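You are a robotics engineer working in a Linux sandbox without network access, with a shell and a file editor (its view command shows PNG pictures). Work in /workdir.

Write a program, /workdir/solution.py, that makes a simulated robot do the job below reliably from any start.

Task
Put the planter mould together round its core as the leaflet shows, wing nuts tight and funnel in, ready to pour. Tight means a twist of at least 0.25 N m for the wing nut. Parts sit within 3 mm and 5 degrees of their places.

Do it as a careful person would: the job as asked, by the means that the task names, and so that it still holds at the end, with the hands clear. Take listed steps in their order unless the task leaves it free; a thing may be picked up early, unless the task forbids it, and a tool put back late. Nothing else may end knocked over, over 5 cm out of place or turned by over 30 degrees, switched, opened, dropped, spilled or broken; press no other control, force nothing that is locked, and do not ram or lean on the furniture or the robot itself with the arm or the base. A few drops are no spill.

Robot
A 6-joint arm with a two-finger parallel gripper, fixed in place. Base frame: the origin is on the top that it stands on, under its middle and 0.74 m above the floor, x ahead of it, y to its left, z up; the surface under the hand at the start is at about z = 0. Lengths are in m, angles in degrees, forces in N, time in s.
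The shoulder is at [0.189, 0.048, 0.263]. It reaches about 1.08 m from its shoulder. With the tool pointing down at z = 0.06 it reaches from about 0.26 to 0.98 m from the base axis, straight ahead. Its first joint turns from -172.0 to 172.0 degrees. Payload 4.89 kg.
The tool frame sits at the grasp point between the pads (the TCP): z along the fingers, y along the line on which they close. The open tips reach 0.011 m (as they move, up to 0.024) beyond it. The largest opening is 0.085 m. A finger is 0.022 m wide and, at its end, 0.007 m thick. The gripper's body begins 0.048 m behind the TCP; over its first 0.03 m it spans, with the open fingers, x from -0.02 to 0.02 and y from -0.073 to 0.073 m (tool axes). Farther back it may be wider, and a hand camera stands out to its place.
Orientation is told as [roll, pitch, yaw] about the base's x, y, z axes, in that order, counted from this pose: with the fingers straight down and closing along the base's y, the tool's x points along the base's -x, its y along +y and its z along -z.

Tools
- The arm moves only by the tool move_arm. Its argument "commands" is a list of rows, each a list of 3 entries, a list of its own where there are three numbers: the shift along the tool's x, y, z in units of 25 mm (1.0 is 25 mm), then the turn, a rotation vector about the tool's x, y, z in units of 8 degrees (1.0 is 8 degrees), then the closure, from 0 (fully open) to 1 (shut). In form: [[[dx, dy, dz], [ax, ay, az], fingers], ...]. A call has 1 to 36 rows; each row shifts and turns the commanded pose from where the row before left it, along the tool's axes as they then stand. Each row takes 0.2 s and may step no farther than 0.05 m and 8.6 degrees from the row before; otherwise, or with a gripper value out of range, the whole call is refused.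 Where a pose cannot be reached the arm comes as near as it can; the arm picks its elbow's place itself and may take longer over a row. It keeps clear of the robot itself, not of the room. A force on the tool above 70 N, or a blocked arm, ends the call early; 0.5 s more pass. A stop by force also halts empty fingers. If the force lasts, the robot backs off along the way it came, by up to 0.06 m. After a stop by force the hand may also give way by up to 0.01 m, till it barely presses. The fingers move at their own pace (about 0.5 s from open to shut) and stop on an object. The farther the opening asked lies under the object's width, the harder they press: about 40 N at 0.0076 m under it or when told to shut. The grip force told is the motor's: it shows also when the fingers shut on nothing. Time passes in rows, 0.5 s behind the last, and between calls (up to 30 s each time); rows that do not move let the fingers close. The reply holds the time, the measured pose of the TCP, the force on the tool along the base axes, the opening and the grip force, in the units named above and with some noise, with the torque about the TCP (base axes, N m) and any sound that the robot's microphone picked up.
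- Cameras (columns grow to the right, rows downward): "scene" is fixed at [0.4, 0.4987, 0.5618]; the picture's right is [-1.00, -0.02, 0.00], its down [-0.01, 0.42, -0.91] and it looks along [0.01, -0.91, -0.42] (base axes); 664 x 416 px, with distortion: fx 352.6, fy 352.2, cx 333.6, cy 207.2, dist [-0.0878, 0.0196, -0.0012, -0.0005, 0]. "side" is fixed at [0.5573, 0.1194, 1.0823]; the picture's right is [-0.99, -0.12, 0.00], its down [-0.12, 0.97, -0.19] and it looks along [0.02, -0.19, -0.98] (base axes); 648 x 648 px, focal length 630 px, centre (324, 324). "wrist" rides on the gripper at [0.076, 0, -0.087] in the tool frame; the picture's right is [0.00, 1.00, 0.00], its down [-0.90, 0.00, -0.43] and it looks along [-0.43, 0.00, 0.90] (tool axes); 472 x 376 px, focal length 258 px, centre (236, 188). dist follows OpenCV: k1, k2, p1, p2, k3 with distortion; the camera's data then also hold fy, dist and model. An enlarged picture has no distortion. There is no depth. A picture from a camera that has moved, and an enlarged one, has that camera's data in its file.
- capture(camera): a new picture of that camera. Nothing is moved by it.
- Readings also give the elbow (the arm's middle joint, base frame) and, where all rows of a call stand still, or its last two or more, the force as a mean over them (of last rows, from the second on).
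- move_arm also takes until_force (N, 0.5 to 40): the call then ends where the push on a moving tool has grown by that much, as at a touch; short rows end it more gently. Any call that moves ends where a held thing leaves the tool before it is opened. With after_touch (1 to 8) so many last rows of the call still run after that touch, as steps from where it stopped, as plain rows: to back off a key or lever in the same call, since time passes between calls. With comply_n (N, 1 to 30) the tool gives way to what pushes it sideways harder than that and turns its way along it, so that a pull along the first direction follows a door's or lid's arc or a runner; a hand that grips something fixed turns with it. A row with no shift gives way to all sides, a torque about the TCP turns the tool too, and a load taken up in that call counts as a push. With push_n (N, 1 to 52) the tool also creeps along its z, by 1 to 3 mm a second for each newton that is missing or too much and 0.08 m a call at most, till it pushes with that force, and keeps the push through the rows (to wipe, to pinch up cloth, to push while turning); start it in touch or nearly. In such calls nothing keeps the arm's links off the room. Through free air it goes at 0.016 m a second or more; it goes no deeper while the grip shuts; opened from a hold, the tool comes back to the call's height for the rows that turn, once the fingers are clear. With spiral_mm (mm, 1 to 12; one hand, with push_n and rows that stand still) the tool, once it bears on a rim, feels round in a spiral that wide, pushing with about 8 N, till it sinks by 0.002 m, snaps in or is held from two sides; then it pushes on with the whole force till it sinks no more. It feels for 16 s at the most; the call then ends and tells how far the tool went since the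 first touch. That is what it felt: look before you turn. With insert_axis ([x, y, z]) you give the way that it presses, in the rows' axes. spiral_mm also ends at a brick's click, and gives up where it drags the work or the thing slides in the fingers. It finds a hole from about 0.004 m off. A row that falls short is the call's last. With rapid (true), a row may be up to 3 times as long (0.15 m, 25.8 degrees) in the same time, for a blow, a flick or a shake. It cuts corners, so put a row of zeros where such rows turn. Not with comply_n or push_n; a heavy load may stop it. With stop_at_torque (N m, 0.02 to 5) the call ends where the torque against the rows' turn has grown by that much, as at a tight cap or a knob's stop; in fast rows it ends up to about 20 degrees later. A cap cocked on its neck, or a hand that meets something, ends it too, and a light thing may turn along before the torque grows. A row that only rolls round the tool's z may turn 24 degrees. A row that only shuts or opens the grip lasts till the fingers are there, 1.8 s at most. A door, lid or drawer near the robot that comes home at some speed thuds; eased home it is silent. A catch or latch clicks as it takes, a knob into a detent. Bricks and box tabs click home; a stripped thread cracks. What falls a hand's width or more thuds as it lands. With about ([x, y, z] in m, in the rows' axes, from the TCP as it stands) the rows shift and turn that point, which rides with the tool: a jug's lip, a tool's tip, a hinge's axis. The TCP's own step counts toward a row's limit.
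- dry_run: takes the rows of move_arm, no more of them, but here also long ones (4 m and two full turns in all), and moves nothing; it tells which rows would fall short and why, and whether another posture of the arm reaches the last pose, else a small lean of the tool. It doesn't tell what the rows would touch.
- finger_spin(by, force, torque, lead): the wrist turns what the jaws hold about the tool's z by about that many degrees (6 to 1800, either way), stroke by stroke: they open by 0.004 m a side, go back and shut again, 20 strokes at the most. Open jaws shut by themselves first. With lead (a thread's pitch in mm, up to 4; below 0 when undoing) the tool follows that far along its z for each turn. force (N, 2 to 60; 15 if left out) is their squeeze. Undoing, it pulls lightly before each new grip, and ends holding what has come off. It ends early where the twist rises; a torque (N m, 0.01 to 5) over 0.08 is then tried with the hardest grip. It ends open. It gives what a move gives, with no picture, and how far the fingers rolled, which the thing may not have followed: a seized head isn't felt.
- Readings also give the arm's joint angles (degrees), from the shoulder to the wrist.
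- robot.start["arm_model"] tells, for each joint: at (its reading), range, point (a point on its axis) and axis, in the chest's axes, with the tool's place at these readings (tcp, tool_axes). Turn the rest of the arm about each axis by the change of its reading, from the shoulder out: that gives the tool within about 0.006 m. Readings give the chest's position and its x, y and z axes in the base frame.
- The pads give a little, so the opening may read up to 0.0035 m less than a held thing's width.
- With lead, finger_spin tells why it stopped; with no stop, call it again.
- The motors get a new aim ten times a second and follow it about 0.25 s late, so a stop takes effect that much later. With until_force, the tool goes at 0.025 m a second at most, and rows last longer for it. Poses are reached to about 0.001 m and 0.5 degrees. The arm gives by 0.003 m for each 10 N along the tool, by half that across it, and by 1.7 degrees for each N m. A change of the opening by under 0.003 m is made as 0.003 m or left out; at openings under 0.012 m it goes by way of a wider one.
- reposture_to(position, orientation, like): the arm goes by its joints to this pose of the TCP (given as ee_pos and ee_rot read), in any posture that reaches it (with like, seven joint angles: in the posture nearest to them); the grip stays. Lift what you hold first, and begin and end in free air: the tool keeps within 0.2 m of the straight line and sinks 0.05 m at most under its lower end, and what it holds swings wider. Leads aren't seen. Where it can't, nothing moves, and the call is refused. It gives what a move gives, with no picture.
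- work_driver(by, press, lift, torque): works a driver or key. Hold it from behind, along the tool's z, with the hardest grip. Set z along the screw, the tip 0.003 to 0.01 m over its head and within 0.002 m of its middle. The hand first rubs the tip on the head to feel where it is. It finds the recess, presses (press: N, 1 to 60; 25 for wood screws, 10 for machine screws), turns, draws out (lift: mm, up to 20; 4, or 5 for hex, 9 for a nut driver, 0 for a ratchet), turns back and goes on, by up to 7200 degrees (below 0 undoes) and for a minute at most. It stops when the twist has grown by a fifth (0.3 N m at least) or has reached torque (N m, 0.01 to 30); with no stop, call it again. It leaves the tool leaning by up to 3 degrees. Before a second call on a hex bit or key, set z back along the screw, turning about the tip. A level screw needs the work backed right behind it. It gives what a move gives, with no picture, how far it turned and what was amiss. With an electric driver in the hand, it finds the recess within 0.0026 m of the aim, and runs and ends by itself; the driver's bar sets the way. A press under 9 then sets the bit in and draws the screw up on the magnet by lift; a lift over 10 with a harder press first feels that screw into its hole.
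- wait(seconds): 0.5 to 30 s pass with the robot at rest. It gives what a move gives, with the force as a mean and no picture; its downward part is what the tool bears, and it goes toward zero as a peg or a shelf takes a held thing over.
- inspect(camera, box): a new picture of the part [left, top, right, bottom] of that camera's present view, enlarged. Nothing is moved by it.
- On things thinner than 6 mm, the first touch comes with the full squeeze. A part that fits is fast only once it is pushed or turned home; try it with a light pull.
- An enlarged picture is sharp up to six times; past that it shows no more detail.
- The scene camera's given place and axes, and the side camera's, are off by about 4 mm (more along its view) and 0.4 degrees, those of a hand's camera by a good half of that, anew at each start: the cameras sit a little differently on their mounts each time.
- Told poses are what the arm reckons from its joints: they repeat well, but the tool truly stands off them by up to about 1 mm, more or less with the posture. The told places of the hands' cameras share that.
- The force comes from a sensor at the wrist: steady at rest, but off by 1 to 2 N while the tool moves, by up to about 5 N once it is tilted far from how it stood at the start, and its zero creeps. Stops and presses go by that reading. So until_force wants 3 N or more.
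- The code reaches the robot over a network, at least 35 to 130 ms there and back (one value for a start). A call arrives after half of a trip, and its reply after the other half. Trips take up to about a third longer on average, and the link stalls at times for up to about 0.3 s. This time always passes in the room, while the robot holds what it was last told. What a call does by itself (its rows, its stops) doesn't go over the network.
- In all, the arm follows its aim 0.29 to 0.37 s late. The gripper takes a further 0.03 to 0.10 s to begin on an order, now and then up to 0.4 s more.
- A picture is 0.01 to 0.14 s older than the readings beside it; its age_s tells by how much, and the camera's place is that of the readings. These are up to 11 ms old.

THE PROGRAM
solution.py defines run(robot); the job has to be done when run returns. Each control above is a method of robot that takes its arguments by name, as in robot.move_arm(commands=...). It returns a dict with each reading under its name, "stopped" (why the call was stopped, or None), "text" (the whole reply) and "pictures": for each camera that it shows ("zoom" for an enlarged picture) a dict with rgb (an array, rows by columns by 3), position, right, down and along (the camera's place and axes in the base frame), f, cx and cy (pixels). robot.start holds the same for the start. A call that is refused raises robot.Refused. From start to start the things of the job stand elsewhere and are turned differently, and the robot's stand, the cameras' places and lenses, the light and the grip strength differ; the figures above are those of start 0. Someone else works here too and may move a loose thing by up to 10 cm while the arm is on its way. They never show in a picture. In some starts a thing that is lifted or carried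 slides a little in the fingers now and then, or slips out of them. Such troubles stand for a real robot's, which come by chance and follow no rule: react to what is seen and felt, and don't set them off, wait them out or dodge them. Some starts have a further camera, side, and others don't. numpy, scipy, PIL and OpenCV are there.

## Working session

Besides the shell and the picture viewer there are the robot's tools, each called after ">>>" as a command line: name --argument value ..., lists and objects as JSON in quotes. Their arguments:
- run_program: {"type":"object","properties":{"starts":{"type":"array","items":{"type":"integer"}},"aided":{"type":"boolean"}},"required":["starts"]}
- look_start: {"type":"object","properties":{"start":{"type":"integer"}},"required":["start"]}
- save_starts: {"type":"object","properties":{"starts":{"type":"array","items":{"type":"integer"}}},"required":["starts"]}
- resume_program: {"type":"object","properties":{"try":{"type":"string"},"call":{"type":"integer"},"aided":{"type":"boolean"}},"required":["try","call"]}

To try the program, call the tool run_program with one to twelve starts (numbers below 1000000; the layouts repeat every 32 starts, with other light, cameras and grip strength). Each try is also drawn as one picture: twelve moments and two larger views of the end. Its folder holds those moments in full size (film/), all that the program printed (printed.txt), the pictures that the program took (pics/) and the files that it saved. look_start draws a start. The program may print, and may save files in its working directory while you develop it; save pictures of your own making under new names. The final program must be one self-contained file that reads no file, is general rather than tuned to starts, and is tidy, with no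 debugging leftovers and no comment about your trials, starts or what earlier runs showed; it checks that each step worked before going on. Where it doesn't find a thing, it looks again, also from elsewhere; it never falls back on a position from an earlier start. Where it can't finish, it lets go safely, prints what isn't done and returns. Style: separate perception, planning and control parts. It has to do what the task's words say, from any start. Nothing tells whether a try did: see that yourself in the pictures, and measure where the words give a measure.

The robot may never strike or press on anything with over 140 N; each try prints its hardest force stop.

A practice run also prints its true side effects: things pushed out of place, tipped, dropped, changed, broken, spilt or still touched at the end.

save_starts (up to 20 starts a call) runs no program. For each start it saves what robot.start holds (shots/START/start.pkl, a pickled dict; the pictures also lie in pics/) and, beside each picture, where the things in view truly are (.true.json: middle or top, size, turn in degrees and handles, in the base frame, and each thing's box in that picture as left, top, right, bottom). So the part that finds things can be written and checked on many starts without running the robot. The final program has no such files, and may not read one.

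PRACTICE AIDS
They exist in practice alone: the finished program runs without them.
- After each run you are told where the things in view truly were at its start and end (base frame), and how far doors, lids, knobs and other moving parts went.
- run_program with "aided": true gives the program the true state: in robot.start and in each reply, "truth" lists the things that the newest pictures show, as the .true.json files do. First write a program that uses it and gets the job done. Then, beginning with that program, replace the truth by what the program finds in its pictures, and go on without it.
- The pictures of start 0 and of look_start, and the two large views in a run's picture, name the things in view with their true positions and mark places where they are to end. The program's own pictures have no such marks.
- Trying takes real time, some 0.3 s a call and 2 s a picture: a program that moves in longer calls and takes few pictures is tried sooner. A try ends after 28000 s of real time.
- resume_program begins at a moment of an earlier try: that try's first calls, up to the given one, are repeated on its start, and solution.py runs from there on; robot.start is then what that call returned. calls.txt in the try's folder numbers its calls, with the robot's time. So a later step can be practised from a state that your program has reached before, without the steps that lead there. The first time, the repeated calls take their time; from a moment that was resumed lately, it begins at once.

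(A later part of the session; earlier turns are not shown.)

```bash
cd /workdir && cat src/e2_grasps.py src/e3_seats.py src/f_arm.py
```

```text
# ======================================================================================
# Planning: grasps, and the transfers that bring a part to its place
# ======================================================================================

class Pinch:
    """Where the pads may take a part (mm): the middle, the line of closing, the width there, how far the
    tips go past the middle, the play when open, the most slant against the part's axis, and a cost."""

    def __init__(self, middle, across, width, depth, play, slant=180, cost=0):
        self.middle, self.across = np.array(middle, float) * MM, np.array(across, float)
        self.width, self.depth, self.opening = width * MM, depth * MM, min((width + play) * MM, FULL_OPENING)
        self.slant, self.cost = slant, cost


def directions(count, first=0.0, full=180.0):
    return [turn("z", first + k * full / count)[:3, 0] for k in range(count)]


PINCHES = {
    FOOT: [Pinch((0, 0, 17), way, 50.3, 5, 14) for way in directions(4, 22.5)],
    CORE: [Pinch((0, 0, 51), way, 12, 8, 20) for way in directions(12)]
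    + [Pinch((0, 0, 26), way, 35, 9, 20, cost=25) for way in directions(12)],
    SIDE: [Pinch((-0.5, 0, 60.5), (1, 0, 0), 19, 5, 12, slant=2),
           Pinch((-0.5, 0, 57), (1, 0, 0), 20, 8, 20, slant=40, cost=25),
           Pinch((-0.5, 0, 38), (0, 1, 0), 64.8, 8, 18, cost=30)]
    + [Pinch((-2.7, 15 * side, 57), (0.924, 0.383 * side, 0), 16.6, 8, 22, slant=55, cost=25) for side in (1, -1)],
    COLLAR: [Pinch(44.6 * way + 28 * UP, way, 6.9, 6.5, 16, slant=55) for way in directions(24, full=360)],
    BAR: [Pinch((x, 0, 8), (0, 1, 0), 33.7, 5.5, 20, cost=abs(x) / 2) for x in (0, 25, -25, 50, -50)],
    NUT: [Pinch((0, 0, 14.5), (1, 0, 0), 42, 8, 14), Pinch((0, 0, 10.5), (0, 0, 1), 21, 6, 18, cost=40)]
    + [Pinch((0, 0, 12), turn("y", angle)[:3, 0], 42, 6, 14, cost=80) for angle in (-60, -30, 30, 60)],
    FUNNEL: [Pinch((0, 0, 41), way, 52, 8, 18) for way in directions(12)],
}


class Grasp:
    """A pinch and the tool's pose in the part's frame."""

    def __init__(self, kind, pinch, tool):
        self.kind, self.pinch, self.tool = kind, pinch, tool
        self.slant = np.degrees(np.arccos(np.clip(-tool[2, 2], -1, 1)))

    @property
    def load(self):
        return apply(inverse(self.tool), self.kind.points[::3])

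    @cached_property
    def fits(self):
        """Whether the hand, open and shut, keeps clear of the part that it takes."""
        points = apply(inverse(self.tool), self.kind.points)
        wide, shut = (distances_to_hand(points, w) for w in (self.pinch.opening, self.pinch.width))
        return wide.min() > 2.5 * MM and shut[2:].min() > 4 * MM


def grasps_of(kind, pose):
    """The ways to take a part as it lies: from above or tilted about the line of closing, which is level.

    Close to the table, a tilted hand takes the part with the lower corners of its pads.
    """
    grasps, local = [], inverse(pose)
    for pinch in PINCHES[kind]:
        across, middle = pose[:3, :3] @ pinch.across, apply(pose, pinch.middle)
        if abs(across[2]) > 0.15:
            continue
        above, height = frame(pos=middle) @ turn("z", heading(across) - 90) @ TOOL_DOWN, middle[2] - 1.6 * MM
        for tilt in range(-60, 61, 2 if kind is NUT else 5):
            c, s = np.cos(np.radians(tilt)), abs(np.sin(np.radians(tilt))) + 1e-9
            depth = min(pinch.depth, max((height - PAD_HALF * s) / c, 0.9 * height / (s + c)))
            inside = min(PAD_HALF, (height - depth * c + 1e-9) / s)
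            tool = above @ turn("y", tilt) @ shift(np.sign(tilt) * (PAD_HALF - inside), 0, depth - finger_reach(pinch.width))
            if min(depth, inside) > 3.3 * MM:
                grasps += [Grasp(kind, pinch, local @ tool @ turn("z", roll)) for roll in (0, 180)]
    return [grasp for grasp in grasps if grasp.slant <= grasp.pinch.slant]


def backed_off(tool, distance):
    return tool @ shift(z=-distance)


class Stop:
    """A pose for a part to be taken from or put in: how far above it the part is clear of everything,
    the most slant of the tool against the part's axis, and the ways to take the part from there."""

    def __init__(self, pose, entry=0.0, slant=180, cost=0.0, grasps=None):
        self.pose, self.entry, self.slant, self.cost, self.grasps = pose, entry, slant, cost, grasps


class Planner:
    """Finds a grasp that suits both where a part lies and where it is to go, by way of the table if need be."""

    APPROACH, HOVER, EFFORT = 0.055, 0.008, 3000

    def __init__(self, space, part, goals, spots, shunned=()):
        self.space, self.goals, self.shunned = space, goals, list(shunned)
        self.start = Stop(part.pose, entry=0.017, grasps=grasps_of(part.kind, part.pose))
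        self.stages, self.ratings, self.onward, self.effort = [], {}, {}, 0
        for rest in range(part.kind is FUNNEL, len(part.kind.rests)):
            grasps = grasps_of(part.kind, part.kind.rests[rest])
            self.stages += [Stop(part.kind.lying(rest, x, y, yaw), cost=8 * rank + 10 * rest, grasps=grasps)
                            for rank, (x, y) in enumerate(spots) for yaw in range(0, 360, 30)]

    def first_transfer(self):
        """(grasp, stop) for the first of as few transfers as may be; None if there is no way."""
        for count in (1, 2, 3):
            for _ in range(4):
                found = self._transfer(self.start, count, choices=10)
                if found is None:
                    break
                grasp, stop = found
                lifted, hovering = (shift(z=s.entry + self.HOVER) @ s.pose @ grasp.tool for s in (self.start, stop))
                if Router(self.space, grasp.pinch.width, grasp.load).route(lifted, hovering):
                    return found
                self.shunned.append(self.start.pose @ grasp.tool)
        return None

    def _leads_on(self, stage, count):
        if (stage, count) not in self.onward:
            self.onward[stage, count] = count == 0 or self._transfer(stage, count, choices=1) is not None
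        return self.onward[stage, count]

    def _transfer(self, start, count, choices):
        """The best of the first few pairs of grasp and stop from which the goal is reached in count transfers."""
        grasps, stops = start.grasps, self.goals if count == 1 else self.stages
        if not grasps or not stops:
            return None
        tools = np.array([grasp.tool for grasp in grasps])
        picks, places = start.pose @ tools, np.array([stop.pose for stop in stops])[:, None] @ tools
        tilts = [np.degrees(np.arccos(np.clip(-poses[..., 2, 2], -1, 1))) for poses in (picks, places)]
        costs = sum(tilt + tilt ** 2 / 60 for tilt in tilts) + [grasp.pinch.cost for grasp in grasps]
        costs += np.array([[stop.cost] for stop in stops]) + np.random.default_rng(0).random(costs.shape)
        for tool in self.shunned:
            costs += [60 * (gap(pick, tool)[1] < 20) for pick in picks]
        costs[(tilts[1] > 65) | (np.array([grasp.slant for grasp in grasps]) > [[stop.slant] for stop in stops])] = np.inf
        found = [(np.inf, None)]
        for j, i in zip(*np.unravel_index(np.argsort(costs, axis=None), costs.shape)):
            if costs[j, i] >= min(cost for cost, _ in found) or len(found) > choices:
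                break
            if self.onward.get((stops[j], count - 1), True) and self.ratings.get((grasps[i], stops[j]), True):
                taking = self._rating(grasps[i], start)
                putting = taking and self._rating(grasps[i], stops[j])
                if putting and self._leads_on(stops[j], count - 1):
                    swing = 0.04 * abs(taking[1][5] - putting[1][5])
                    found.append((costs[j, i] + taking[0] + putting[0] + swing, (grasps[i], stops[j])))
        return min(found, key=lambda entry: entry[0])[1]

    def _rating(self, grasp, stop):
        if (grasp, stop) not in self.ratings:
            self.ratings[grasp, stop] = self._rate(grasp, stop)
        return self.ratings[grasp, stop]

    def _rate(self, grasp, stop):
        """A penalty for being cramped or stretched, and the joint angles; None if the hand cannot get there."""
        tool, opening = stop.pose @ grasp.tool, grasp.pinch.opening
        heights = apply(tool, box_corners(*hand_boxes(opening)))[..., 2]
        if heights[:2].min() < 1.0 * MM or heights[2:].min() < 4 * MM:
            return None
        poses = [tool, shift(z=stop.entry + self.HOVER) @ tool, backed_off(tool, 0.02), backed_off(tool, self.APPROACH)]
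        solutions = list(itertools.takewhile(lambda joints: joints is not None,
                                             (self.space.kinematics.solve(pose, margin=6.0) for pose in poses)))
        if len(solutions) < len(poses) or self.effort > self.EFFORT:
            return None
        self.effort += 1
        least = 1.0
        for joints in solutions:
            fingers, rest = self.space.room(joints, opening)
            if fingers < 0.9 * MM or rest < 4 * MM:
                return None
            least = min(least, rest)
        stretch = max(0.0, 30 - min(joints[2] for joints in solutions))
        return (1500 * max(0.0, 0.02 - least) + stretch, solutions[0]) if grasp.fits else None


# ======================================================================================
# Planning: the leaflet's steps, places to look from and places to set a part down
# ======================================================================================

class Seat:
    """A part's place in the plate's frame (mm), and the height above which the part is clear of the mould."""

    def __init__(self, kind, x, height, entry, yaw=0):
        self.kind, self.entry = kind, (entry - height) * MM
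        self.pose = turn("z", yaw) @ shift(x * MM, 0, height * MM)

    def goals(self, plate):
        """All poses in which the part fills this seat."""
        yaws = range(0, 360, 30 if self.kind is NUT else self.kind.period or 15)
        return [Stop(plate.pose @ self.pose @ turn("z", yaw), self.entry, 3 if self.kind is NUT else 180) for yaw in yaws]


def leaflet_steps():
    return [Seat(FOOT, 0, 17, 20),
            Seat(CORE, 0, 39, 50),
            *(Seat(SIDE, SIDE_RADIUS, 25, 99, yaw) for yaw in (45, 135, 225, 315)),
            Seat(COLLAR, 0, 73, 99),
            Seat(BAR, 0, 107.2, 133),
            *(Seat(NUT, x, 121, 133) for x in (-80, 80)),
            Seat(FUNNEL, 0, 107.6, 121)]


def outlook(base, azimuth):
    """A high pose from which the camera sees a wide sector of the table."""
    return shift(*base[:2]) @ turn("z", azimuth) @ shift(0.37, 0, 0.54) @ turn("y", 4) @ TOOL_DOWN


def viewpoints(space, mount, target, distance, now, rolls=range(-165, 180, 30), used=()):
    """Free tool poses that show a target beside the fingers; best are those that are upright, near by and not used yet."""
    kinematics, found = space.kinematics, []
    for roll, lean, aside in itertools.product(rolls, (0, -20, 20, -35, 35), (0, -20, 20)):
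        tool = turn("z", heading(target - kinematics.base)) @ turn("y", lean) @ turn("x", aside) @ turn("z", roll) @ TOOL_DOWN
        camera = tool @ mount
        sight = unit(camera[:3, 2] - 0.2 * camera[:3, 1])
        place = target - camera[:3, 3] - distance * sight
        tool = shift(*place[:2], max(place[2], 0.15)) @ tool
        joints = kinematics.solve(tool, margin=6.0)
        if joints is not None:
            line = target - np.linspace(0.09, distance - 0.05, 12)[:, None] * sight
            cost = angle_between(sight, -UP) + 0.5 * np.hypot(lean, aside) + 0.06 * np.abs(joints - now).sum()
            cost += 40 * sum(angle_between(eye - target, -sight) < 16 for eye in used)
            cost += 100 * (space.tree.query(line)[0].min() < 0.02 or distance_to_links(
                line, *(column[:5] for column in kinematics.chain(joints)[1])) < 0.02)
            found.append((cost, tool, joints))
    for _, tool, joints in sorted(found, key=lambda entry: entry[0]):
        if min(space.room(joints, FULL_OPENING)) > 0.02:
            yield tool


def free_spots(floor, space, part):
    """A few places on the table, well within reach and far from everything, to set a part down."""
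    free = floor.inside(0.06) & ~widened(~floor.bare & ~floor.near(part.centre, part.kind.radius + 0.015), 0.02 / floor.CELL)
    spots = floor.cells[::4, ::4][free[::4, ::4], :2]
    spots = spots[np.abs(np.linalg.norm(spots - space.kinematics.base[:2], axis=1) - 0.55) < 0.17]
    room, chosen = cKDTree(space.cloud[:, :2]).query(spots)[0], []
    for k in np.argsort(0.1 * np.linalg.norm(spots - part.centre[:2], axis=1) - np.minimum(room, 0.16)):
        if room[k] > max(0.06, part.kind.radius + 0.02) and all(np.linalg.norm(spots[k] - spot) > 0.1 for spot in chosen):
            chosen.append(spots[k])
    return chosen[:3]


# ======================================================================================
# Control: the arm and its camera
# ======================================================================================

class Mishap(Exception):
    """A step went wrong in a way that looking again and another attempt may put right."""


class Missing(Exception):
    """The job cannot go on."""


class Arm:
    """Turns tool poses into rows, and keeps the latest readings. Its aim is the pose last commanded."""

    def __init__(self, robot):
        self.robot, self.offset = robot, np.zeros(3)
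        self.read(robot.start)
        self.aim, self.opening = self.pose, FULL_OPENING

    def read(self, reply):
        turned = Rotation.from_euler("xyz", reply["ee_rot"], degrees=True).as_matrix()
        self.pose = frame(turned, self.offset + reply["ee_pos"]) @ TOOL_DOWN
        self.force, self.torque = np.array(reply["ft_force"]), np.array(reply["torque"])
        self.width, self.joints = reply["width"], np.delete(reply["joint angles"], 2)
        return reply["stopped"]

    def follow(self, poses, **options):
        """Goes through the poses, one a row; returns why the arm stopped early, or None."""
        for first in range(0, len(poses), 36):
            way = [self.aim] + poses[first:first + 36]
            closure = float(np.clip(1 - self.opening / FULL_OPENING, 0, 1))
            steps = [inverse(a) @ b for a, b in zip(way, way[1:])]
            rows = [[(s[:3, 3] / 0.025).tolist(), (np.degrees(rotation_vector(s)) / 8).tolist(), closure] for s in steps]
            stopped = self.read(self.robot.move_arm(commands=rows, **options))
            if not stopped and self._miss(way[-1]) > 4:
                stopped = "the arm fell short"
            if stopped:
                nearest = min((p for a, b in zip(way, way[1:]) for p in straight(a, b, 0.5 * MM, 0.5)), key=self._miss)
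                self.aim = nearest if self._miss(nearest) < 1 else self.pose
                return stopped
            self.aim = way[-1]
        return None

    def _miss(self, pose):
        return np.linalg.norm(np.divide(gap(self.pose, pose), (2.5 * MM, 2.0)))

    def go(self, *poses, step=0.02, **options):
        """Goes straight from pose to pose."""
        return self.follow([p for a, b in zip([self.aim, *poses], poses) for p in straight(a, b, step)], **options)

    def travel(self, legs):
        for leg in legs:
            stopped = self.follow(leg)
            if stopped:
                raise Mishap(f"stopped on the way: {stopped}")
        if self._miss(self.aim) > 0.6:
            self.aim = self.pose

    def grip(self, opening):
        self.opening = opening
        return self.follow([self.aim])

    def rest(self):
        return self.follow([self.aim] * 2)

    def steered(self, pose):
        """The pose to aim at so that the tool, which stands a little off its aim, arrives at the given one."""
        return frame((pose @ inverse(self.pose) @ self.aim)[:3, :3], pose[:3, 3] + self.aim[:3, 3] - self.pose[:3, 3])


class Eyes:
    """Takes pictures with the hand's camera."""

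    def __init__(self, robot, arm):
        self.robot, self.arm, self.lens = robot, arm, np.zeros(7)
        self.sample = robot.capture(camera="wrist")["pictures"]["wrist"]
        self.mount = inverse(arm.pose) @ Picture(self.sample, self.lens, np.eye(4), arm.width).told

    def align(self, tools, pictures):
        """Finds the camera's mount, and the offset between the arm's readings and the pictures' told places."""
        terms = np.vstack([np.c_[np.eye(3, 2), tool[:3, :3]] for tool in tools] + [0.1 * np.eye(2, 5)])
        places = np.concatenate([picture.told[:3, 3] - tool[:3, 3] for tool, picture in zip(tools, pictures)] + [[0, 0]])
        x = np.linalg.lstsq(terms, places, rcond=None)[0]
        turns = Rotation.from_matrix([(inverse(tool) @ picture.told)[:3, :3] for tool, picture in zip(tools, pictures)])
        self.mount = frame(turns.mean().as_matrix(), x[2:])
        self.arm.offset[:2] += x[:2]
        self.arm.aim = shift(*x[:2]) @ self.arm.aim

    def wide(self):
        return self._picture(self.robot.capture(camera="wrist")["pictures"]["wrist"])

    def close(self, points, margin=0.012):
        """A picture enlarged on some points and their surroundings."""
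        view = Picture(self.sample, self.lens, self.mount, self.arm.width)
        view.told = self.arm.pose @ self.mount
        return self.enlarged(np.clip(view.pixels(points), 0, view.size), margin * view.pixels_per_metre(points.mean(axis=0)))

    def enlarged(self, pixels, margin):
        whole = np.array(self.sample["rgb"].shape[1::-1])
        share = np.max((np.ptp(pixels, axis=0) + 2 * margin) / whole)
        if share > 0.85:
            return self.wide()
        size = np.rint(whole * max(share, 0.2))
        corner = np.clip(np.rint((pixels.min(axis=0) + pixels.max(axis=0) - size) / 2), 0, whole - size)
        reply = self.robot.inspect(camera="wrist", box=[int(v) for v in (*corner, *(corner + size))])
        return self._picture(reply["pictures"]["zoom"])

    def _picture(self, data):
        picture = Picture(data, self.lens, self.mount, self.arm.width)
        self.arm.pose = picture.tool
        return picture
```

```bash
cd /workdir && cat src/g1_scout.py src/g2_hand.py src/h_job.py
```

```text
# ======================================================================================
# Control: looking for things
# ======================================================================================

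class Scout:
    """Carries the camera about to keep the world up to date."""

    def __init__(self, robot):
        self.arm, self.kinematics, self.world = Arm(robot), Kinematics(robot.start), World()
        self.eyes = Eyes(robot, self.arm)
        self.used_views = []

    def space(self, but=None):
        return Space(self.kinematics, self.world.clouds(but), self.world.wall)

    def travel(self, pose, opening, load=None):
        legs = Router(self.space(), opening, load).route(self.arm.aim, pose)
        if legs is None:
            raise Mishap("no free way")
        self.arm.travel(legs)

    def go_to_see(self, target, distance, **wishes):
        """Brings a target into view; whether there is a way."""
        space = self.space()
        for pose in itertools.islice(viewpoints(space, self.eyes.mount, target, distance, self.arm.joints, **wishes), 3):
            legs = Router(space, self.arm.opening).route(self.arm.aim, pose)
            if legs:
                self.arm.travel(legs)
                return True
        return False

    def survey(self):
        """Maps the table from high above, finds the leaflet, the plate and the parts, and calibrates the camera."""
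        floor, base, space = self.world.floor, self.kinematics.base, self.space()
        azimuth, pictures = heading(self.arm.pose[:3, 3] - base), []
        waiting = [a for a in wrap(azimuth + 30.0 * np.arange(-5, 6)) if space.admits(outlook(base, a), FULL_OPENING, 0.01)]
        over_table = waiting
        while over_table:
            azimuth = min(over_table, key=lambda a: abs(a - azimuth))
            waiting.remove(azimuth)
            self.travel(outlook(base, azimuth), self.arm.opening)
            pictures.append(self.eyes.wide())
            floor.add_bare(pictures[-1])
            ahead = np.array([base + 0.5 * turn("z", a)[:3, 0] for a in waiting]).reshape(-1, 3)
            over_table = list(itertools.compress(waiting, floor.at(floor.inside(0), ahead)))
        self.world.place_leaflet(pictures)
        floor.foreign = floor.inside(0.015) & ~floor.bare
        for picture in pictures:
            floor.foreign &= ~floor.cells_of(picture, hidden_by(picture, self.world.things()) & ~picture.hand_mask)
        self.sweep(0.45, lambda: False)
        self.search(lambda: not self.world.plate_lost, "the plate")
        self.calibrate()
        self.world.place_leaflet(pictures)

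    def calibrate(self):
        """Corrects the camera's told place by looking at the plate from several sides."""
        plate, tools, pictures = self.world.plate, [], []
        first = np.copysign(120, -self.arm.joints[5])
        for roll, distance in ((first / 2, 0.5), (first, 0.22), (0, 0.22), (-first, 0.22)):
            if self.go_to_see(plate.pose[:3, 3] + 0.04 * UP, distance, rolls=roll + np.array([-20, 0, 20])):
                tools.append(self.arm.pose)
                pictures.append(self.eyes.close(plate.points))
        plate.pose[2, 3] = 0.0
        fit = Fit([plate], pictures, leeway(4, 4, 1, 0, 0, 2), self.world.scattered,
                  lens_spread=np.r_[leeway(2.5, 2.5, 3, 0.3, 0.3, 0.3), 0.003])
        if len(pictures) < 2 or fit.score < 0.6:
            self.world.plate_lost = True
            raise Mishap("the plate is not where it was seen")
        self.eyes.align(tools, pictures)
        self.eyes.lens += fit.lens_change
        plate.pose = fit.poses[0]

    def sweep(self, distance, done, everywhere=False):
        """Looks at whatever is unknown on the table, or at all of it, till done() holds."""
        floor, (normal, offset) = self.world.floor, self.world.wall
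        waiting = floor.near(self.kinematics.base, 1.12) & ~floor.near(self.kinematics.base, 0.13) & (floor.cells @ normal < offset)
        while not done():
            wanted = waiting & ((floor.inside(0.02) if everywhere else floor.occupied) | floor.frontier)
            target = floor.densest(wanted, 0.4 * distance, self.arm.pose[:3, 3])
            if target is None:
                return
            waiting &= ~floor.near(target, 0.2 * distance)
            if self.go_to_see(target, distance, used=self.used_views):
                picture = self.world.observe(self.eyes)
                sharp = ~widened(np.pad(picture.hand_mask[1:-1, 1:-1], 1, constant_values=True), 25)
                waiting &= ~(floor.cells_of(picture, sharp) & floor.near(target, 0.8 * distance))

    def search(self, done, name):
        """Looks ever closer and more widely till done() holds."""
        for distance, everywhere in ((0.3, False), (0.42, True), (0.3, True)):
            self.sweep(distance, done, everywhere)
        if not done():
            self.world.forget_loose()
            self.sweep(0.3, done)
        if not done():
            raise Missing(f"{name} was not found")

    def find(self, kind, rank):
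        """The best ranked loose part of a kind, as it shows from near by."""
        world = self.world
        for _ in range(8):
            self.search(lambda: world.loose_of(kind) and not world.plate_lost, "a " + kind.name)
            part = min(world.loose_of(kind), key=rank)
            if not self.go_to_see(part.centre, 0.28, used=self.used_views):
                raise Mishap(f"the {kind.name} is out of sight")
            self.used_views.append(apply(self.arm.pose, self.eyes.mount[:3, 3]))
            part = world.examine(self.eyes, part)
            if part and not world.plate_lost:
                return part
        raise Mishap(f"the {kind.name} does not show clearly")


# ======================================================================================
# Control: taking parts up, setting them down and seating them
# ======================================================================================

class Hand:
    """Moves one part at a time. While it holds one, `hold` is that part's pose in the tool frame."""

    OVER_STUDS = 0.15

    def __init__(self, scout):
        self.scout, self.arm, self.eyes, self.world = scout, scout.arm, scout.eyes, scout.world
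        self.grasp = self.hold = self.origin = None

    @property
    def part(self):
        return Part(self.grasp.kind, self.arm.pose @ self.hold)

    @property
    def gripping(self):
        return self.grasp is not None and self.arm.width > 0.5 * self.grasp.pinch.width

    def pick(self, part, grasp):
        arm, planned = self.arm, part.pose
        arm.opening = grasp.pinch.opening
        self.scout.travel(backed_off(part.pose @ grasp.tool, Planner.APPROACH), arm.opening)
        if not locate([part], self.eyes.close(part.points), on_table(2.5, 3, part), self.world.things(but=part)):
            raise Mishap(f"the {part.kind.name} is not where it was seen")
        if max(np.divide(gap(planned, part.pose), (0.006, 10))) > 1:
            raise Mishap(f"the {part.kind.name} lies otherwise than planned for")
        tool = part.pose @ grasp.tool
        if arm.go(backed_off(tool, 0.045), backed_off(tool, 0.02), step=0.005, until_force=8) or arm.go(
                arm.steered(tool), step=0.004, until_force=8):
            raise Mishap(f"the hand met something on its way to the {part.kind.name}")
        arm.grip(0)
        if abs(arm.width - grasp.pinch.width) > 4 * MM:
            arm.grip(grasp.pinch.opening)
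            raise Mishap(f"the fingers did not close on the {part.kind.name} as planned")
        self.grasp, self.hold, self.origin = grasp, inverse(arm.pose) @ part.pose, arm.aim
        self.world.loose.remove(part)
        self._move(shift(z=0.025) @ arm.aim, step=0.008)

    def set_down(self, goal):
        """Sets the held part on the table."""
        self._carry(shift(z=0.03) @ goal)
        self._look_at_held()
        self._steer(shift(z=0.01) @ goal)
        self._move(self._aim_for(shift(z=-3 * MM) @ goal), step=0.002, until_force=5)
        if self.part.pose[2, 3] - goal[2, 3] > 3 * MM:
            raise Mishap(f"the {self.grasp.kind.name} met something above the table")
        self.world.loose.append(self.part)
        self.let_go()

    def insert(self, seat, place, rests_at=0.0):
        """Lowers the held part into its seat, at a place in the plate's frame, till it rests; keeps hold of it."""
        low = seat.entry + Planner.HOVER
        if self.OVER_STUDS - place[2, 3] > low + 0.025:
            self._carry(shift(z=self.OVER_STUDS - place[2, 3]) @ self.world.plate.pose @ place)
            self._look_at_both()
        for force in (8, 15, 25):
            self._carry(shift(z=low) @ self.world.plate.pose @ place)
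            self._look_at_both()
            goal = shift(z=rests_at) @ self.world.plate.pose @ place
            if not self.scout.space().admits(goal @ inverse(self.hold), self.grasp.pinch.width + 0.008, 0.5 * MM):
                raise Mishap(f"the {seat.kind.name} has slid too far in the fingers")
            self._lower(seat, goal, low - rests_at, force)
            if self.part.pose[2, 3] - goal[2, 3] < (2.5 if seat.kind is NUT else 1.5) * MM:
                return
            self._move(self._aim_for(shift(z=low - rests_at) @ goal), step=0.008)
        raise Mishap(f"the {seat.kind.name} does not go into its place")

    def _lower(self, seat, goal, height, force):
        """A side piece comes down a little outside its place, clear of its neighbours, and is then drawn in."""
        outward = shift(*goal[:3, 0] * 3 * MM) if seat.kind is SIDE else np.eye(4)
        self._steer(shift(z=height) @ outward @ goal)
        way = [shift(z=7 * MM) @ outward @ goal, shift(z=6 * MM) @ goal] if seat.kind is SIDE else []
        if not way or not self._move(*map(self._aim_for, way), step=0.005, until_force=force):
            self._move(self._aim_for(shift(z=-2.5 * MM) @ goal), step=0.002, until_force=force)

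    def let_go(self):
        self.arm.grip(self.grasp.pinch.opening)
        self.grasp = None
        self.back_off()

    def back_off(self):
        self.arm.go(backed_off(self.arm.aim, Planner.APPROACH), step=0.012)

    def put_back(self):
        """Lowers the held part where it came from, or else where the hand is, till it touches, and lets it go."""
        arm = self.arm
        try:
            self._move(shift(z=max(0.01, self.OVER_STUDS - self.part.points[:, 2].min())) @ arm.aim)
            self._carry(shift(z=0.04) @ self.origin @ self.hold)
        except Mishap as mishap:
            print(mishap)
        if self.gripping:
            arm.go(shift(z=self.origin[2, 3] - arm.aim[2, 3] - 2 * MM) @ arm.aim, step=0.004, until_force=5)
            self.world.loose.append(self.part)
            self.let_go()

    def _aim_for(self, pose):
        return self.arm.steered(pose @ inverse(self.hold))

    def _move(self, *poses, **options):
        stopped = self.arm.go(*poses, **options)
        if not self.gripping:
            raise Mishap(f"the {self.grasp.kind.name} slipped out of the fingers")
        return stopped

    def _carry(self, pose):
        self.scout.travel(pose @ inverse(self.hold), self.grasp.pinch.width, apply(self.hold, self.grasp.kind.points[::3]))

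    def _steer(self, pose):
        for _ in range(3):
            if max(np.divide(gap(self.part.pose, pose), (0.5 * MM, 0.5))) > 1:
                self._move(self._aim_for(pose), step=0.01)

    def _look_at_held(self):
        picture = self.eyes.close(self.part.points)
        part = self.part
        pads = self.arm.pose @ shift(z=finger_reach(self.arm.width) - 0.006)
        spun = part.kind.period or self.grasp.slant > 3 or part.kind is COLLAR
        if not locate([part], picture, leeway(2, 0.7, 2, 1.5, 4, 2 if spun else 0), self.world.things(), about=pads):
            raise Mishap(f"the {part.kind.name} does not show between the fingers")
        self.hold = inverse(picture.tool) @ part.pose

    def _look_at_both(self):
        self._look_at_held()
        world = self.world
        if not locate(world.mould, self.eyes.wide(), leeway(1.5, 1.5, 0.5, 0, 0, 0.5), world.scattered + [self.part],
                      about=world.plate.pose):
            world.plate_lost = True
            raise Mishap("the mould is not where it was seen")


# ======================================================================================
# Control: screwing a wing nut down
# ======================================================================================

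class NutDriver:
    """Starts a nut that is held by its wing tips, then runs it down by its hub in half turns."""

    PITCH, PRESS, THREAD_START, WIDE = 1.25 * MM, 1.5 * MM, 7.2 * MM, 0.054
    FIRST_ROLL, FIRST_TURN, LAST_ROLL, TIGHT = -160.0, 260.0, 90.0, 0.5

    def __init__(self, hand):
        self.hand, self.arm, self.world = hand, hand.arm, hand.world

    def start(self, seat, place):
        """Sets the nut on its stud with the wrist wound back, and turns it into the thread; returns its place then."""
        hand, arm, plate = self.hand, self.arm, self.world.plate
        roll = hand.scout.kinematics.solve(plate.pose @ place @ hand.grasp.tool, margin=0)[5]
        hand.insert(seat, place @ turn("z", roll - self.FIRST_ROLL), self.THREAD_START)
        axis = shift(*(arm.aim @ hand.hold)[:3, 3])
        arm.follow([shift(z=-self.PRESS - self.PITCH * angle / 360) @ axis @ turn("z", -angle) @ inverse(axis) @ arm.aim
                    for angle in np.linspace(0, self.FIRST_TURN, 35)], stop_at_torque=0.15)
        wings = heading(hand.part.pose[:3, 0])
        arm.grip(self.WIDE)
        hand.grasp = None
        return wings

    def tighten(self, seat, wings):
        """Turns the nut, whose wings have the given heading, till it is tight; returns their heading then."""
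        arm = self.arm
        axis = (self.world.plate.pose @ seat.pose)[:3, 3] + arm.aim[:3, 3] - arm.pose[:3, 3]
        axis[2] += 4.5 * MM + finger_reach(0.017)
        for _ in range(30):
            arm.go(shift(*axis) @ turn("z", heading(arm.aim[:3, 1]) - 90) @ TOOL_DOWN, step=0.004)
            self._roll(wrap(arm.joints[5] + heading(arm.pose[:3, 0]) - wings + 75, 180) - 75 - arm.joints[5], 22.5)
            idle_force, idle_torque = arm.force, arm.torque[2]
            arm.grip(0)
            if not 0.013 < arm.width < 0.023:
                arm.grip(self.WIDE)
                raise Mishap("the wing nut is not on its stud")
            arm.go(shift(z=-self.PRESS) @ arm.aim)
            stopped = self._roll(self.LAST_ROLL - arm.joints[5], 12, stop_at_torque=0.15)
            axis[:2] += np.clip(0.1 * (arm.force - idle_force)[:2], -1, 1) * MM
            tight = stopped and self._pull_tight(idle_torque)
            wings = heading(arm.pose[:3, 0])
            arm.grip(self.WIDE)
            if tight:
                return wings
        raise Mishap("the wing nut does not come tight")

    def _pull_tight(self, idle_torque):
        """Turns on in small steps while the nut resists; whether its twist came to what is wanted."""
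        arm, high = self.arm, 0
        for step in range(20):
            arm.follow([arm.aim @ turn("z", 3.5)] * 3)
            twist_now = arm.torque[2] - idle_torque
            high = high + 1 if twist_now > self.TIGHT - 0.05 else 0
            if high == 2 or twist_now > self.TIGHT + 0.15:
                return True
            if arm.joints[5] > 165 or (step > 2 and twist_now < 0.1):
                break
        return False

    def _roll(self, degrees, step, **options):
        angles = np.linspace(0, degrees, int(abs(degrees) / step) + 2)[1:]
        return self.arm.follow([self.arm.aim @ turn("z", angle) for angle in angles], **options)


# ======================================================================================
# The job
# ======================================================================================

class Job:
    """Works through the leaflet's steps; after a mishap it frees the hand, looks again and tries anew."""

    ATTEMPTS = 14

    def __init__(self, robot):
        self.scout = Scout(robot)
        self.arm, self.world, self.hand = self.scout.arm, self.scout.world, Hand(self.scout)
        self.driver, self.shunned, self.awkward = NutDriver(self.hand), [], []

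    def run(self):
        steps = leaflet_steps()
        try:
            self.persist(self.prepare, 3)
            while steps:
                self.shunned, self.awkward, self.scout.used_views = [], [], []
                self.persist(lambda: self.advance(steps[0]), self.ATTEMPTS)
                steps.pop(0)
        except Missing as reason:
            print(f"Stopped: {reason}. Not in place: {', '.join(seat.kind.name for seat in steps)}.")
        else:
            print("The mould is assembled, the wing nuts are tight and the funnel is in.")
        self.stand_clear()

    def persist(self, action, attempts):
        for _ in range(attempts):
            try:
                if action():
                    return
            except Mishap as mishap:
                print(f"Trying again: {mishap}.")
                self.recover()
        raise Missing("too many attempts failed")

    def prepare(self):
        self.scout.survey()
        return True

    def advance(self, seat):
        """Moves a part into the seat, or to where it can be taken better; whether the seat is filled."""
        part = self.scout.find(seat.kind, self.rank)
        space = self.scout.space(but=part)
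        spots = free_spots(self.world.floor, space, part)
        plan = Planner(space, part, seat.goals(self.world.plate), spots, self.shunned).first_transfer()
        if plan is None:
            self.awkward.append(part.centre)
            raise Mishap(f"there is no way to take the {seat.kind.name}")
        grasp, stop = plan
        self.shunned.append(part.pose @ grasp.tool)
        self.hand.pick(part, grasp)
        if stop.grasps is not None:
            self.hand.set_down(stop.pose)
            self.shunned = []
            return False
        place = inverse(self.world.plate.pose) @ stop.pose
        if seat.kind is NUT:
            wings = self.driver.tighten(seat, self.driver.start(seat, place))
            place = seat.pose @ turn("z", wings - heading(self.world.plate.pose[:3, 0]))
            self.hand.back_off()
        else:
            self.hand.insert(seat, place)
            self.hand.let_go()
        return self.confirm(seat.kind, place)

    def rank(self, part):
        troubles = sum(np.linalg.norm(part.centre - place) < 0.03 for place in self.awkward)
        return troubles + np.linalg.norm(part.centre - self.arm.pose[:3, 3])

    def confirm(self, kind, place):
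        """Checks that a part sits at its place in the plate's frame; one that sits askew counts as loose again."""
        world = self.world
        goal = Part(kind, world.plate.pose @ place)
        for _ in range(3):
            part = Part(kind, goal.pose)
            spread = leeway(1.5, 1.5, 1.5, 1.5, 1.5, 2 if kind.period else 0)
            shows = locate([part], self.scout.eyes.close(part.points), spread, world.things())
            if shows and np.linalg.norm(part.centre - goal.centre) < 2.5 * MM and gap(part.pose, goal.pose)[1] < 4:
                world.seated.append((kind, place))
                return True
            self.scout.used_views.append(apply(self.arm.pose, self.scout.eyes.mount[:3, 3]))
            world.loose.append(part)
            self.scout.go_to_see(goal.centre, 0.2, used=self.scout.used_views)
            world.loose.remove(part)
            locate(world.mould, self.scout.eyes.wide(), leeway(1.5, 1.5, 0.5, 0, 0, 0.5), world.scattered + [part], world.plate.pose)
        world.loose.append(part)
        raise Mishap(f"the {kind.name} does not sit in its place")

    def recover(self):
        hand = self.hand
        if hand.gripping:
            hand.put_back()
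        if hand.grasp is not None:
            fallen = hand.part
            self.world.loose.append(Part(fallen.kind, fallen.kind.lying(0, *fallen.centre[:2], 0)))
            hand.grasp = None
        if self.arm.pose[2, 3] < 0.2:
            hand.back_off()

    def stand_clear(self):
        try:
            if self.world.plate:
                self.scout.go_to_see(self.world.plate.centre, 0.45)
        except Mishap as mishap:
            print(mishap)


def run(robot):
    Job(robot).run()
```

```bash
cd /workdir && cat dev/logger.py dev/load.py t.py lg.sh build.py truthlib.py; cat dev/common.py; ls runs dev
```

```text
import pickle,time,traceback,sys
from PIL import Image
np.set_printoptions(precision=2,suppress=True,linewidth=200)
LOG=open('log.txt','w'); N=[0]; T0=time.process_time(); SIM=[0.0]; CALLS=[0]
def log(*a): print('%4d %5.0f %4.0f'%(CALLS[0],SIM[0],time.process_time()-T0),*a,file=LOG,flush=True)
_print=print
def print(*a,**k):
    if 'file' in k: return _print(*a,**k)
    _print(*a); log('##',*a)
def dpose(A,B): return np.r_[(B[:3,3]-A[:3,3])*1e3,np.degrees(rotation_vector(B@inverse(A)))]
def where(p):
    r=min(range(len(p.kind.rests)),key=lambda r:angle_between(p.pose[2,:3],p.kind.rests[r][2,:3]))
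    return '%s@%.0f,%.0f,%.0f y%.0f r%d'%(p.kind.name[:4],*(p.centre*1e3),heading(p.pose[:3,0]),r)
def snap(name,pic,parts,others=(),extra=None):
    im=pic.rgb.copy()
    try:
        if parts:
            P,n=visible_edges(pic,parts,others)
            if len(P):
                u=pic.pixels(P); d=pic.distance_to_edge(u,n)
                for (x,y),e in zip(np.rint(u).astype(int),d): im[y,x:x+2]=(0,255,0) if e<1.6 else (255,0,255)
    except Exception as x: log('snap',repr(x))
    N[0]+=1; Image.fromarray(im).save('o%03d_%s.jpg'%(N[0],name),quality=88)
    pickle.dump(dict(png=cv2.imencode('.png',pic.rgb)[1],f=pic.f,centre=pic.centre,told=pic.told,tool=pic.tool,opening=pic.opening,lens=pic.lens.copy(),parts=[(p.kind.name,p.pose) for p in parts],others=[(p.kind.name,p.pose) for p in others],extra=extra),open('o%03d_%s.pkl'%(N[0],name),'wb'))
    return 'o%03d'%N[0]
FITS=[]
_Fit=Fit
class Fit(_Fit):
    def __init__(s,*a,**k):
        _Fit.__init__(s,*a,**k); FITS.append(s)
        if 'lens_spread' in k:
            log('calib %.2f'%s.score,dpose(s.parts[0].pose,s.poses[0]),s.lens_change*1e3)
_locate=locate
def locate(parts,picture,spread,others,about=None):
    FITS.clear(); before=[p.pose for p in parts]; ok=_locate(parts,picture,spread,others,about); who=sys._getframe(1).f_code.co_name.strip('_').replace('look_at_','')
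    A=FITS[0].about
    log('  fit',snap(who,picture,parts,others,dict(before=before,spread=spread,about=about)),who,parts[0].kind.name[:4],'/'.join('%.2f'%f.score for f in FITS),'' if ok else 'FAIL',dpose(A,parts[0].pose@inverse(before[0])@A).round(1))
    return ok
_recognise=recognise
def recognise(picture,blob,hidden,others,kinds):
    g,p=_recognise(picture,blob,hidden,others,kinds)
    c=picture.ground(np.argwhere(blob).mean(0)[::-1],0)
    log('  rec',snap('rec',picture,[p] if p else [],others,dict(blob=np.packbits(blob),hidden=np.packbits(hidden))),'%.2f'%g,where(p) if p else 'none at %s'%(None if c is None else (c[:2]*1e3).round()),'like %.2f'%(likeness(picture,p,hidden) or 0) if p else '')
    return g,p
def wrapm(cls,name,before=None,after=None):
    f=getattr(cls,name)
    def g(s,*a,**k):
        if before: before(s,*a,**k)
        r=f(s,*a,**k)
        if after: after(s,r,*a,**k)
        return r
    setattr(cls,name,g)
def _read(s,r,reply):
    SIM[0]=reply['time_s']; s.text=reply['text']
wrapm(Arm,'read',after=_read)
def _follow(s,r,poses,**k):
    snd=[l for l in s.text.split('\n') if 'sound' in l.lower() or 'heard' in l or 'microphone' in l]
    if r or k or snd or len(poses)==1 or len(poses)==3: log('   mv',len(poses),k or '','z%.1f'%(s.pose[2,3]*1e3),'off',dpose(s.aim,s.pose).round(1),'F',s.force.round(1),'Tz %.2f'%s.torque[2],'w%.1f'%(s.width*1e3),'q6 %.0f'%s.joints[5],'STOP '+r[:60] if r else '',*snd)
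wrapm(Arm,'follow',after=_follow)
def _obs(s,pic,*a,**k):
    log(' observed',snap('wide',pic,s.things(),(),dict(foreign=np.packbits(s.floor.foreign),bare=np.packbits(s.floor.bare))),'eye',(pic.eye*1e3).round(),'lost' if s.plate_lost else '','foreign',s.floor.occupied.sum(),'|',', '.join(where(p) for p in s.loose))
wrapm(World,'observe',after=_obs)
wrapm(World,'place_leaflet',after=lambda s,r,pics: log('leaflet',where(s.leaflet) if s.leaflet else None,'wall %.1f %.3f'%(heading(s.wall[0]),s.wall[1]),[snap('survey',p,s.things()) for p in pics] if not s.plate else ''))
wrapm(Scout,'go_to_see',after=lambda s,r,t,d,**k: log(' see',(t*1e3).round(),d,r,'tilt %.0f'%angle_between(s.arm.pose[:3,2],-UP)))
wrapm(Scout,'sweep',before=lambda s,d,done,everywhere=False: None if done() else log('sweep',d,everywhere))
wrapm(Eyes,'align',after=lambda s,r,*a: log('align',s.arm.offset*1e3,s.mount[:3,3]*1e3))
wrapm(Job,'advance',before=lambda s,seat: log('== ADVANCE',seat.kind.name))
def _plan(s,r):
    if r is None:
        log(' plan NONE',s.effort); pickle.dump(dict(cloud=s.space.cloud,wall=s.space.wall,pose=s.start.pose,kind=s.start.grasps[0].kind.name if s.start.grasps else None,goals=[(g.pose,g.entry,g.slant) for g in s.goals],spots=[t.pose[:2,3] for t in s.stages[::12][:3]]),open('plan%03d.pkl'%N[0],'wb'))
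    else: log(' plan width %.0f slant %.0f tilt %.0f>%.0f'%(r[0].pinch.width*1e3,r[0].slant,*(angle_between((x.pose@r[0].tool)[:3,2],-UP) for x in (s.start,r[1]))),'final' if r[1].grasps is None else 'stage '+where(Part(r[0].kind,r[1].pose)),'effort',s.effort)
wrapm(Planner,'first_transfer',after=_plan)
def _route(s,r,a,b):
    if r is None:
        log(' NO ROUTE',(a[:3,3]*1e3).round(),(b[:3,3]*1e3).round(),getattr(s,'ends',None) and [round(e[1]*1e3,1) for e in s.ends]); pickle.dump(dict(cloud=s.space.cloud,wall=s.space.wall,a=a,b=b,opening=s.opening,load=s.load),open('route%03d.pkl'%CALLS[0],'wb'))
wrapm(Router,'route',after=_route)
wrapm(Hand,'_lower',after=lambda s,r,seat,goal,h,f: log('  lowered',f,dpose(goal,s.part.pose).round(1)))
class Counting:
    def __init__(s,r): s.r=r; s.start=r.start; s.Refused=r.Refused
    def __getattr__(s,n):
        def f(**k):
            CALLS[0]+=1; return getattr(s.r,n)(**k)
        return f
_run=run
def run(robot):
    try: _run(Counting(robot))
    except Exception:
        log(traceback.format_exc()); _print('CRASH',traceback.format_exc()[-300:])
    log('end')
import glob as _g
for _f in sorted(_g.glob('/workdir/src/*.py')): exec(compile(open(_f).read(),_f,'exec'))
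exec(open('/workdir/dev/common.py').read())
np.set_printoptions(precision=2,suppress=True,linewidth=170)
def overlay(pic,parts,others=(),hand=False):
    im=pic.rgb.copy()
    if parts:
        P,n=visible_edges(pic,parts,others); u=pic.pixels(P); d=pic.distance_to_edge(u,n)
        for (x,y),e in zip(np.rint(u).astype(int),d): im[y:y+2,x:x+2]=(0,255,0) if e<1.6 else (255,0,255)
    if hand:
        m=pic.hand_mask.astype(np.uint8); im[(m-cv2.erode(m,np.ones((3,3))))>0]=(255,255,0)
    return im
def dpose(A,B):
    return np.r_[(B[:3,3]-A[:3,3])*1e3,np.degrees(rotation_vector(B@inverse(A)))]
KIND={k.name:k for k in KINDS}
def reload_pic(f,lens=None):
    d=pickle.load(open(f,'rb')); T=d['told']
    if 'png' in d: d['rgb']=cv2.imdecode(d['png'],1)
    p=Picture(dict(rgb=d['rgb'],f=d['f'],cx=d['centre'][0]+.5,cy=d['centre'][1]+.5,right=T[:3,0],down=T[:3,1],along=T[:3,2],position=T[:3,3]),d['lens'].copy() if lens is None else lens,inverse(d['tool'])@T,d['opening'])
    p.extra=d.get('extra')
    return p,[Part(KIND[n],P) for n,P in d.get('parts',[])],[Part(KIND[n],P) for n,P in d.get('others',[])]
exec(open('dev/load.py').read())
for r,ns in (('018_start0',(118,121,125,173,72)),('018_start1',(129,139,143,147,151,155,131,141))):
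  for n in ns:
    p,parts,others=reload_pic(glob.glob(f'runs/{r}/o{n:03d}_*.pkl')[0]); q=parts[0]
    f=Fit([q],[p],leeway(4,4,2,8,8,5),others); T=f.poses[0]; q2=Part(q.kind,T)
    print(n,q.kind.name,'%.2f'%f.score,'up in part',T[2,:3].round(3),'roll %.1f'%np.degrees(np.arctan2(T[2,1],T[2,0])),'tilt %.1f'%np.degrees(np.arccos(T[2,2])),'low %.1f'%(q2.points[:,2].min()*1e3))
#!/bin/bash
# lg.sh run from to [width]: log lines by call number
awk -v a=$2 -v b=$3 '$1>=a && $1<=b' runs/$1/log.txt | sed -E 's/ +/ /g; s/\| .*//; s/stopped in row//; s/the force on the tool changed.*/touch/' | cut -c1-${4:-170}
import glob,sys
src=''.join(open(f).read() for f in sorted(glob.glob('/workdir/src/*.py')))
for f in sys.argv[1:]: src+='\n\n'+open(f).read()
open('/workdir/solution.py','w').write(src); compile(src,'solution.py','exec'); print(src.count('\n'),'lines')
import json,glob,pickle,os
import numpy as np
def things(s):
    th={}
    for f in sorted(glob.glob(f'/workdir/shots/{s}/pics/*.true.json')):
        for t in json.load(open(f))['things']:
            th[(t['name'],tuple(t['centre']))]=t
    return [th[k] for k in sorted(th)]
def start(s): return pickle.load(open(f'/workdir/shots/{s}/start.pkl','rb'))
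import sys,pickle,glob,time
sys.path.insert(0,'/workdir')
from mont import mont
from truthlib import *
NAME={'clamping plate':'PLATE','foot piece':'FOOT','core':'CORE','side piece':'SIDE','collar':'COLLAR','clamp bar':'BAR','wing nut':'NUT','sprue funnel':'FUNNEL'}
def true_pose(t):
    k=globals()[NAME[t['name']]]; c=np.array(t['centre'],float)
    if k is SIDE:
        R=turn('z',t['yaw']+45); return k,frame(R[:3,:3],c-apply(R,np.array([32.6-SIDE_RADIUS,0,33])*MM))
    if k is NUT: return k,k.lying(1,c[0],c[1],t['yaw'])
    if k is FUNNEL and t['tilt']>30: return k,None
    return k,k.lying(0,c[0],c[1],t['yaw'])
def true_world(th):
    parts=[];clouds=[];wall=(np.array([1.,0,0]),5.)
    for t in th:
        c=np.array(t['centre'],float)
        if t['name'] in NAME:
            k,p=true_pose(t)
            if p is None: p=k.lying(1,c[0],c[1],t['yaw'])
            parts.append(Part(k,p))
        elif t['name']=='leaflet':
            T=shift(c[0],c[1])@turn('z',t['yaw'])
            m=Mesh([sweep(np.array([[(x,-96.5,0),(x,57,265),(x,96,0)] for x in(-210,210)])*MM,False)])
            clouds.append(apply(T,surface_points(m,0.008))); n=T[:3,1]; wall=(n,n@apply(T,np.array([0,0.105,0])))
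        elif abs(t['foot_top_z'][0])<0.01:
            s=np.array(t['size'])*500
            clouds.append(apply(shift(c[0],c[1])@turn('z',t['yaw']),surface_points(Mesh([slab(rectangle(s[0],s[1]),0,2*s[2])]),0.006)))
    return parts,clouds,wall
def true_spots(space,parts,near):
    g=np.stack(np.meshgrid(np.arange(-1,1,.02),np.arange(-1,1,.02)),-1).reshape(-1,2)
    r=np.linalg.norm(g-space.kinematics.base[:2],axis=1); g=g[(r>.38)&(r<.72)]
    hull=cv2.convexHull(np.array([p.centre[:2] for p in parts],np.float32))
    g=g[[cv2.pointPolygonTest(hull,tuple(map(float,x)),True)>-0.06 for x in g]]
    d=cKDTree(space.cloud[:,:2]).query(g)[0]; sc=np.minimum(d,0.16)-0.1*np.linalg.norm(g-near[:2],axis=1); out=[]
    for i in np.argsort(-sc):
        if d[i]>0.06 and all(np.linalg.norm(g[i]-o)>0.1 for o in out): out.append(g[i])
    return out[:3]
def parts_of_room(sp,joints,opening,load=None):
    tool,links=sp.kinematics.chain(joints); corners=apply(tool,box_corners(*hand_boxes(opening))); n,o=sp.wall; s,e,r=(c[2:] for c in links)
    h=distances_to_hand(apply(inverse(tool),sp.cloud),opening)
    d=dict(fing=h[:2].min()+0.003,hand=h[2:].min(),htab=corners[2:,:,2].min(),hwall=o-(corners@n).max(),links=distance_to_links(sp.sparse,s,e,r+.005).min(),ltab=np.min(np.minimum(s[:,2],e[:,2])-r),lwall=np.min(o-np.maximum(s@n,e@n)-r),
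      self=distance_to_links(corners.reshape(-1,3),*(c[:5] for c in links)).min()-.005,self2=distance_to_links(np.array([s[-1],e[-1]]),*(c[:4] for c in links)).min()-.055,
      pole=float(sp.kinematics.swing(joints[1])[0]<=joints[0]<=sp.kinematics.swing(joints[1])[1]))
    if load is not None: d['load']=sp.tree.query(apply(tool,load))[0].min()
    k=min(d,key=d.get); return k,d[k]
def why(sp,g,stop):
    tool=stop.pose@g.tool; h=apply(tool,box_corners(*hand_boxes(g.pinch.opening)))[...,2]
    if h[2:].min()<.004: return 'table'
    for i,p in enumerate([tool,shift(z=stop.entry+.008)@tool,backed_off(tool,.02),backed_off(tool,.055)]):
        q=sp.kinematics.solve(p,6)
        if q is None: return 'ik%d'%i
        k,v=parts_of_room(sp,q,g.pinch.opening)
        if v<.004: return k+str(i)
    return 'ok' if g.fits else 'fits'
dev:
_state.py
collect.py
common.py
exp1.py
load.py
logger.py
mk_nut.py
probe_base.py
probe_dry.py
run1.py
run2.py
run3.py
shapefit.py
shapes0.py
t_rec.py
truthworld.py

runs:
003_start0
004_start7
005_start0
006_start0
007_start0
008_start11
008_start16
008_start22
008_start7
009_start0
010_start0
011_start0
012_start0
013_start0
014_start0
015_start0
016_start0
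017_start0
017_start1
017_start11
017_start12
017_start14
017_start16
017_start19
017_start2
017_start22
017_start30
017_start6
017_start9
018_start0
018_start1
```

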